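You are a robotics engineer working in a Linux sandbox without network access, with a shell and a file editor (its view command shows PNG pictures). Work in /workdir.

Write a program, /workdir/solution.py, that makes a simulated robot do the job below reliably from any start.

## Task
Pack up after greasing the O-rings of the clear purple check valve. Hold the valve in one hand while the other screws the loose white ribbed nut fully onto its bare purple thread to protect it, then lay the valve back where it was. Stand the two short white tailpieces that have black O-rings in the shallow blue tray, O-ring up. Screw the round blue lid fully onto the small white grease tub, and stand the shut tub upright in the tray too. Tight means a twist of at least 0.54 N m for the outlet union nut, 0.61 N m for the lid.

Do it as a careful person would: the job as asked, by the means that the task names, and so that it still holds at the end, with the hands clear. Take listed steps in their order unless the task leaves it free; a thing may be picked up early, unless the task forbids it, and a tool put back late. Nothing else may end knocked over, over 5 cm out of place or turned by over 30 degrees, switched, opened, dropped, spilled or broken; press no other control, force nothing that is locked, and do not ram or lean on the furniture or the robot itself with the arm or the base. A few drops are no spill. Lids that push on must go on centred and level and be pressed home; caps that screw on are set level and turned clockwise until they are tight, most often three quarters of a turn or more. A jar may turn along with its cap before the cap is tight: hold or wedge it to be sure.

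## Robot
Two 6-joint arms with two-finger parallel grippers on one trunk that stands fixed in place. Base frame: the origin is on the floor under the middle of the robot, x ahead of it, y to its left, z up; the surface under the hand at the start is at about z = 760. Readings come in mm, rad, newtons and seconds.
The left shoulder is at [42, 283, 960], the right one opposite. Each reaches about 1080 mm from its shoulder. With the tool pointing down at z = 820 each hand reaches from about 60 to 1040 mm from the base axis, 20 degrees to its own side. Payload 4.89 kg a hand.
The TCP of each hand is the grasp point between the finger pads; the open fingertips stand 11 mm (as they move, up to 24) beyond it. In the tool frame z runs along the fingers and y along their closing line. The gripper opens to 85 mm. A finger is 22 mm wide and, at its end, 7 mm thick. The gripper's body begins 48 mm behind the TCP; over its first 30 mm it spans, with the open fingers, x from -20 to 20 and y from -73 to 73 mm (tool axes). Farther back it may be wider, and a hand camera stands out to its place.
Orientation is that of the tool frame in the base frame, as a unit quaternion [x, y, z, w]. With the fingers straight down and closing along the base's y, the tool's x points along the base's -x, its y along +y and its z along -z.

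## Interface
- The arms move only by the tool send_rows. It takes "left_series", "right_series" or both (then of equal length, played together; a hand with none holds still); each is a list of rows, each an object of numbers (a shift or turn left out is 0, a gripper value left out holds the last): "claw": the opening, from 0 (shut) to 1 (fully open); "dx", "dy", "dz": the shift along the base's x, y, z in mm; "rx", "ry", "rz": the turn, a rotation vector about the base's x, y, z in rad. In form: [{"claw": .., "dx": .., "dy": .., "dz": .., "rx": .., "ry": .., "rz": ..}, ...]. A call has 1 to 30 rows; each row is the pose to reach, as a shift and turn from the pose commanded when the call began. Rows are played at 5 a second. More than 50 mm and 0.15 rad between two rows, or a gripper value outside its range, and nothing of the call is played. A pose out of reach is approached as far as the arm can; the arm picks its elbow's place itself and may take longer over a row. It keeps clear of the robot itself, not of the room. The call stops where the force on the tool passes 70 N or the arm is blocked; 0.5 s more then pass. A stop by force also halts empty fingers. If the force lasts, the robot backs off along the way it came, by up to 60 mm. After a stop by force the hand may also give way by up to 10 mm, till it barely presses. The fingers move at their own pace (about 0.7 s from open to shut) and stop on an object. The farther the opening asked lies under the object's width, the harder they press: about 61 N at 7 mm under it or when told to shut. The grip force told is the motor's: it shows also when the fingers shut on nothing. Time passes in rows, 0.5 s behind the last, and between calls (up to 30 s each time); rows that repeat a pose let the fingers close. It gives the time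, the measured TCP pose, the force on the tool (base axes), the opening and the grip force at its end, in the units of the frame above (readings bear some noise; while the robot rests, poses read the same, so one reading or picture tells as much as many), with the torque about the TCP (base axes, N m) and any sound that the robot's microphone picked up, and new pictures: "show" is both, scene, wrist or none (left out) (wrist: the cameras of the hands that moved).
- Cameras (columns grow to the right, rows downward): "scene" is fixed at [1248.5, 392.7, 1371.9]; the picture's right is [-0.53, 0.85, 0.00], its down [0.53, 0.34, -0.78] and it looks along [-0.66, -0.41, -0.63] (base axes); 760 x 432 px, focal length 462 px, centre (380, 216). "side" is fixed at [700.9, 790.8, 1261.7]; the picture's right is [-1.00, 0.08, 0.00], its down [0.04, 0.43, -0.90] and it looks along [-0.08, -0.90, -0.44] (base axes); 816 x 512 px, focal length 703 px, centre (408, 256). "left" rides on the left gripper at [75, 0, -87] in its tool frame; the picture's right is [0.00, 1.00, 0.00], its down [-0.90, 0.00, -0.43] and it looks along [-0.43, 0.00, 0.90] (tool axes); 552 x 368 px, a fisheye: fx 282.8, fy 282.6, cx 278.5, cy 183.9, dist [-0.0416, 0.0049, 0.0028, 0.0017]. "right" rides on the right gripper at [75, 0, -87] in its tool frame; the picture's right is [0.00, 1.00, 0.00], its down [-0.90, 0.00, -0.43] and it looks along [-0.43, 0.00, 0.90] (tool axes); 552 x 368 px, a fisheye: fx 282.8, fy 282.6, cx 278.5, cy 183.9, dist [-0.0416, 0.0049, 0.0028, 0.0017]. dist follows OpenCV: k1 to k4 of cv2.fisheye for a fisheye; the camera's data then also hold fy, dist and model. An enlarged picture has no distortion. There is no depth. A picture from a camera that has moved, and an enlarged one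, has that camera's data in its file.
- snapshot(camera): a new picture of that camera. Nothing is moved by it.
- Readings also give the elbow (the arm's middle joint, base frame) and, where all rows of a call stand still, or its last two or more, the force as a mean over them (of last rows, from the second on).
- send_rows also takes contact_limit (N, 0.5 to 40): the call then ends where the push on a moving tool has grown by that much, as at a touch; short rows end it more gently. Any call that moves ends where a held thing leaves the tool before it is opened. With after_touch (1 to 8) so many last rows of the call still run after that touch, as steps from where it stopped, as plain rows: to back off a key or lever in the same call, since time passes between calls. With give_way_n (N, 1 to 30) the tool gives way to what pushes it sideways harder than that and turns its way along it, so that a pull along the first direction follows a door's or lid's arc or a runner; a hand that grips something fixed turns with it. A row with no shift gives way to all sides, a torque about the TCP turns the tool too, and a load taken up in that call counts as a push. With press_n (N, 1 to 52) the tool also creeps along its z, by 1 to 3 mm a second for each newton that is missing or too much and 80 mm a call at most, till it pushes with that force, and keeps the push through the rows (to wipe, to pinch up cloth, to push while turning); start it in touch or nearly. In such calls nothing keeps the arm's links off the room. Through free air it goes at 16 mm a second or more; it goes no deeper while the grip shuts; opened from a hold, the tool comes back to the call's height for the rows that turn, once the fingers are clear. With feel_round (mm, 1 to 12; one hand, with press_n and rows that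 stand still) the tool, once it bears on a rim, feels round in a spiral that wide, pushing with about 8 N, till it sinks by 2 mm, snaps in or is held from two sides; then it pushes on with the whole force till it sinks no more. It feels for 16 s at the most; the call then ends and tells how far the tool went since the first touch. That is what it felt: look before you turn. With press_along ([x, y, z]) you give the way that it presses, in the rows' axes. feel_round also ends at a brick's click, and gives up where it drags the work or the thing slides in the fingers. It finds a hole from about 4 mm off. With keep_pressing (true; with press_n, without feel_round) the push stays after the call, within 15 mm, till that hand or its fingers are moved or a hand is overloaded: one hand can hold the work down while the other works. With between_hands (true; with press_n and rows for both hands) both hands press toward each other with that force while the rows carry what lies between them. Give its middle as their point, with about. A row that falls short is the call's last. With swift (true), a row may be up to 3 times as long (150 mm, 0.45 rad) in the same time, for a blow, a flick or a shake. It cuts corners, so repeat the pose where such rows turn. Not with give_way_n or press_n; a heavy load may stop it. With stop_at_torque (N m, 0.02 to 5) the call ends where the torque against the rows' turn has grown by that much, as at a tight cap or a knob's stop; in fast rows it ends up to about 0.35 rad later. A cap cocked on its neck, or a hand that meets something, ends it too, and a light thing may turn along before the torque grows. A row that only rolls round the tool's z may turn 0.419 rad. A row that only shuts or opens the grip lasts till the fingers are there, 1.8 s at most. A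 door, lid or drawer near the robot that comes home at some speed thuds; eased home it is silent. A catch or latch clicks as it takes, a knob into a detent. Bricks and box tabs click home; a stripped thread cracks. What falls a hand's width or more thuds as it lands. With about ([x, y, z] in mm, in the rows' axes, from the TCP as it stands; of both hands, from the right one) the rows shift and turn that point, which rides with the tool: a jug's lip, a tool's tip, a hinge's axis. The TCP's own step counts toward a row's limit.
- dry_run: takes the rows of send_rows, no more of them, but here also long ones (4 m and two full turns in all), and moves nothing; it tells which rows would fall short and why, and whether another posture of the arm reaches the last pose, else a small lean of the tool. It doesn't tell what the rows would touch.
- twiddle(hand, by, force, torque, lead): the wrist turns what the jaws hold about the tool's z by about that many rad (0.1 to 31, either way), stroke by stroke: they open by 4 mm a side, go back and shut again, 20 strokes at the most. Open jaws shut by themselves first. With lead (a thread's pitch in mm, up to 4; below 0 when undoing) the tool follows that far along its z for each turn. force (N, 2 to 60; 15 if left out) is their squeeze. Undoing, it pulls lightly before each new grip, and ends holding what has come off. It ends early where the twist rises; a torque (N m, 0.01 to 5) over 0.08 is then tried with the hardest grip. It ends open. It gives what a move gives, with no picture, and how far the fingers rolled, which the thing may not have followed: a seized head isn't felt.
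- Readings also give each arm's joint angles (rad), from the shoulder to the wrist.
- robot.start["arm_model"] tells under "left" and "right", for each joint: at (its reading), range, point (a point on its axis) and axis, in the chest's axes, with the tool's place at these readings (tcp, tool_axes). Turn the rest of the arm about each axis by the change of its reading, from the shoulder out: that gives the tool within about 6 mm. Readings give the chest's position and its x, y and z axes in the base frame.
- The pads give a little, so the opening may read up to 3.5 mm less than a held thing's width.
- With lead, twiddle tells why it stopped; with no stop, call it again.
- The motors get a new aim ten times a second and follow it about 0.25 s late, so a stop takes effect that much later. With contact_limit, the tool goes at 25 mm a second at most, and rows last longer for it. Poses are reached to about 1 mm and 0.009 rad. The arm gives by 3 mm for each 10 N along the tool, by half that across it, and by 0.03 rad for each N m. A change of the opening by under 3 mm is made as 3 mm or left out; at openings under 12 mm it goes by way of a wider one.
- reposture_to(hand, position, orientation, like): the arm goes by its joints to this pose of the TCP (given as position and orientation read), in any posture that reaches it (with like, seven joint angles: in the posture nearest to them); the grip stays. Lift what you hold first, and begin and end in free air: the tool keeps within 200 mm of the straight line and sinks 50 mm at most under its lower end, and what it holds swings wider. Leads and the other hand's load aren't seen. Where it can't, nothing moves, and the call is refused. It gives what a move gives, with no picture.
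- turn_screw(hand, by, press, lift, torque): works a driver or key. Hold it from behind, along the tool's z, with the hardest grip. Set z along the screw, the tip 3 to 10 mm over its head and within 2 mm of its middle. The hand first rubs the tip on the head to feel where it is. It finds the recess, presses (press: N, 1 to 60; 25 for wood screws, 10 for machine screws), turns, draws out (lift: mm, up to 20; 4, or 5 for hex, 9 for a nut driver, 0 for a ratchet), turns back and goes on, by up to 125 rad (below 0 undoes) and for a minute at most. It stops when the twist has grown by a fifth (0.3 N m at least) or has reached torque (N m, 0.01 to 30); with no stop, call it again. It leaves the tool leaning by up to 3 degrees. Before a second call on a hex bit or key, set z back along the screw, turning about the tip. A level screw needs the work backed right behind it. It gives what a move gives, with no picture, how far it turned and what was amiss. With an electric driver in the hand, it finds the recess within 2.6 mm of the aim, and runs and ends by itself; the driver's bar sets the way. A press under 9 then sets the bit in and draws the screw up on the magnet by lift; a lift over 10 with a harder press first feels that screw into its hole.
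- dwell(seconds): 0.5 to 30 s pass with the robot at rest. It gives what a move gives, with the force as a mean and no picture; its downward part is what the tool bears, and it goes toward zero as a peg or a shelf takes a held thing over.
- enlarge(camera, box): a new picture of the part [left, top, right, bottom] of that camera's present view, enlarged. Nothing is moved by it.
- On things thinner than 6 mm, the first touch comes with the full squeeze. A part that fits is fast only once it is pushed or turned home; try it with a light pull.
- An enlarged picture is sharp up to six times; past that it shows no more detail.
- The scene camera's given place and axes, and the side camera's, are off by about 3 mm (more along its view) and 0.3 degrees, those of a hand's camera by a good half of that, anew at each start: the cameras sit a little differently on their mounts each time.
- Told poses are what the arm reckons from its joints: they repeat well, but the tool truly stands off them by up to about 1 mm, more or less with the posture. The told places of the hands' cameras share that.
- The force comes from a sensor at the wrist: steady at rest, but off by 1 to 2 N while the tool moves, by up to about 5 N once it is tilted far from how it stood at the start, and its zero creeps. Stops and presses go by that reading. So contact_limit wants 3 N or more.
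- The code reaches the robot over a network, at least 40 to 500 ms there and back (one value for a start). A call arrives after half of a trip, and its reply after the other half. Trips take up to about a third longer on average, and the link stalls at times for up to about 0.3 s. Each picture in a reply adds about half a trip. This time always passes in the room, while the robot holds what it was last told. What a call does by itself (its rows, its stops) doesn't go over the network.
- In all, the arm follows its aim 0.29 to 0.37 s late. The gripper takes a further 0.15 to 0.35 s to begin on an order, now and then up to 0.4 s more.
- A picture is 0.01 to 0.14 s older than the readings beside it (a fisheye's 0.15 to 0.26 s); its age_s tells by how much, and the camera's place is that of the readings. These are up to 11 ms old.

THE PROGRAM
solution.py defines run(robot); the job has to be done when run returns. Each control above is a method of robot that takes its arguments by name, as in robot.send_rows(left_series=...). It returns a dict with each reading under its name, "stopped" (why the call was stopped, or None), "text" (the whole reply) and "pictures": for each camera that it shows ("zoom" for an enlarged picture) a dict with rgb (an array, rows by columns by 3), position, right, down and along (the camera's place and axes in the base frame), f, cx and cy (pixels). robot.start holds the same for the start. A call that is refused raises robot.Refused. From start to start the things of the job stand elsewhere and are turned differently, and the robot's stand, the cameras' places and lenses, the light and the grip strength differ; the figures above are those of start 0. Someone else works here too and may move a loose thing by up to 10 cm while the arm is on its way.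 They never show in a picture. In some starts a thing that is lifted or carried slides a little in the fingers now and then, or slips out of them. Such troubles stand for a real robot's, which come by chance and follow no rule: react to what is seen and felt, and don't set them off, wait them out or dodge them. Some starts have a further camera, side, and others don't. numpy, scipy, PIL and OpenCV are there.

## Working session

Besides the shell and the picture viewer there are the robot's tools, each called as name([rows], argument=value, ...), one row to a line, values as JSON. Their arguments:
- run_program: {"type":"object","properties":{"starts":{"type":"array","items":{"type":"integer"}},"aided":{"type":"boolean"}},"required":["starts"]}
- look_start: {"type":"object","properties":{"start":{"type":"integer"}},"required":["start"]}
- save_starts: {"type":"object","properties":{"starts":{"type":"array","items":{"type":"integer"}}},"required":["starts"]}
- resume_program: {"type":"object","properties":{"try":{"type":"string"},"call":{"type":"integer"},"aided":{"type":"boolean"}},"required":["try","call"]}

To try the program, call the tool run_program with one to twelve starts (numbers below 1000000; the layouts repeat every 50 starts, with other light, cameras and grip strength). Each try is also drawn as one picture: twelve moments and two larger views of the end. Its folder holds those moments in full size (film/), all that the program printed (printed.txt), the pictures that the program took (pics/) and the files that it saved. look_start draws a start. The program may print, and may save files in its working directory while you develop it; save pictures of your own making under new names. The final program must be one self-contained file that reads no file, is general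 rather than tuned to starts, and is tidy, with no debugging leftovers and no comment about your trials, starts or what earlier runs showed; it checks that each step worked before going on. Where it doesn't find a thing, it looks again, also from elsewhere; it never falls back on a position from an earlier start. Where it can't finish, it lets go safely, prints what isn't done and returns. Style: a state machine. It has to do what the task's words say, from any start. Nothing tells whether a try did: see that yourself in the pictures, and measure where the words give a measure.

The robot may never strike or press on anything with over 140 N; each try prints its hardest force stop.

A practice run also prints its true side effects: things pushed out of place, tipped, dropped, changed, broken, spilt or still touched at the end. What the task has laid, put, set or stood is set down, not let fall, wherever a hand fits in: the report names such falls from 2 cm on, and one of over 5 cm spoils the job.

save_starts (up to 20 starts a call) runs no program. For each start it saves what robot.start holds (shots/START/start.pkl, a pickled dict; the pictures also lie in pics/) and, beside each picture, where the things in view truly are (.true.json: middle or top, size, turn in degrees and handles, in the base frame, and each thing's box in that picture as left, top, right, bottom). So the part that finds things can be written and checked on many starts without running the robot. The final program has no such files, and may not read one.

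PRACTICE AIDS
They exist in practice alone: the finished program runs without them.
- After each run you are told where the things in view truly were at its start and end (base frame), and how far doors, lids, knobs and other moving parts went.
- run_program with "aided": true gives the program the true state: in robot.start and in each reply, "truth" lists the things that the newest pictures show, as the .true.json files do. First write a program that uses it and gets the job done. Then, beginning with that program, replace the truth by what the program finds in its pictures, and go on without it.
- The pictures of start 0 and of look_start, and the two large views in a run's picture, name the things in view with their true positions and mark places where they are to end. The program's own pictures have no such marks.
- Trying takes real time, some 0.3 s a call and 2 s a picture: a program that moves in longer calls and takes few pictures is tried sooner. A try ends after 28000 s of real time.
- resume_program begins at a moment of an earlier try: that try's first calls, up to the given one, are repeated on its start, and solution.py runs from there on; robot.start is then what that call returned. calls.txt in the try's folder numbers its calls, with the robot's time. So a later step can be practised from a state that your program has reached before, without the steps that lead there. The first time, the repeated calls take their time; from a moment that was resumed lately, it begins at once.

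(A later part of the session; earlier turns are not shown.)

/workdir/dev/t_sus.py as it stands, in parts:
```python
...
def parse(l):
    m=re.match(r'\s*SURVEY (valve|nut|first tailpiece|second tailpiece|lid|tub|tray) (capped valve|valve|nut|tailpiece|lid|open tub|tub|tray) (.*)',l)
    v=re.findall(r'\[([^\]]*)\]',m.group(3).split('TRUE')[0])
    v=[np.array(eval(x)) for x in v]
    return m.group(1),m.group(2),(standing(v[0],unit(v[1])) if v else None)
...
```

View /workdir/view/a.png

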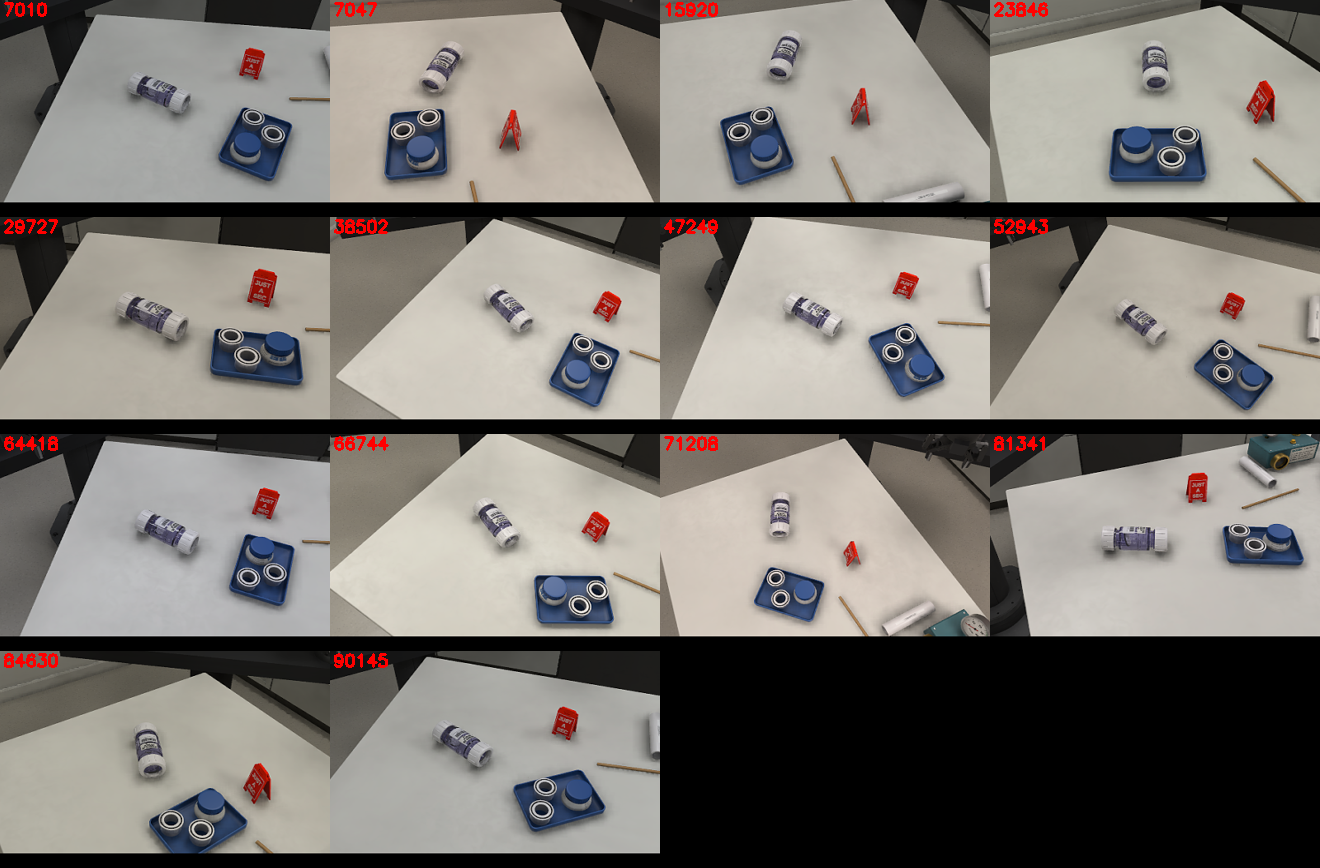

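```bash
cd /workdir && cmp solution.py final_036.py && echo identical && wc -l solution.py && python3 -c "import ast;ast.parse(open('solution.py').read());print('parses')" && grep -nE "truth|open\(|pickle|imread|imwrite|np\.load|np\.save" solution.py | head
```

```text
identical
1971 solution.py
parses
```

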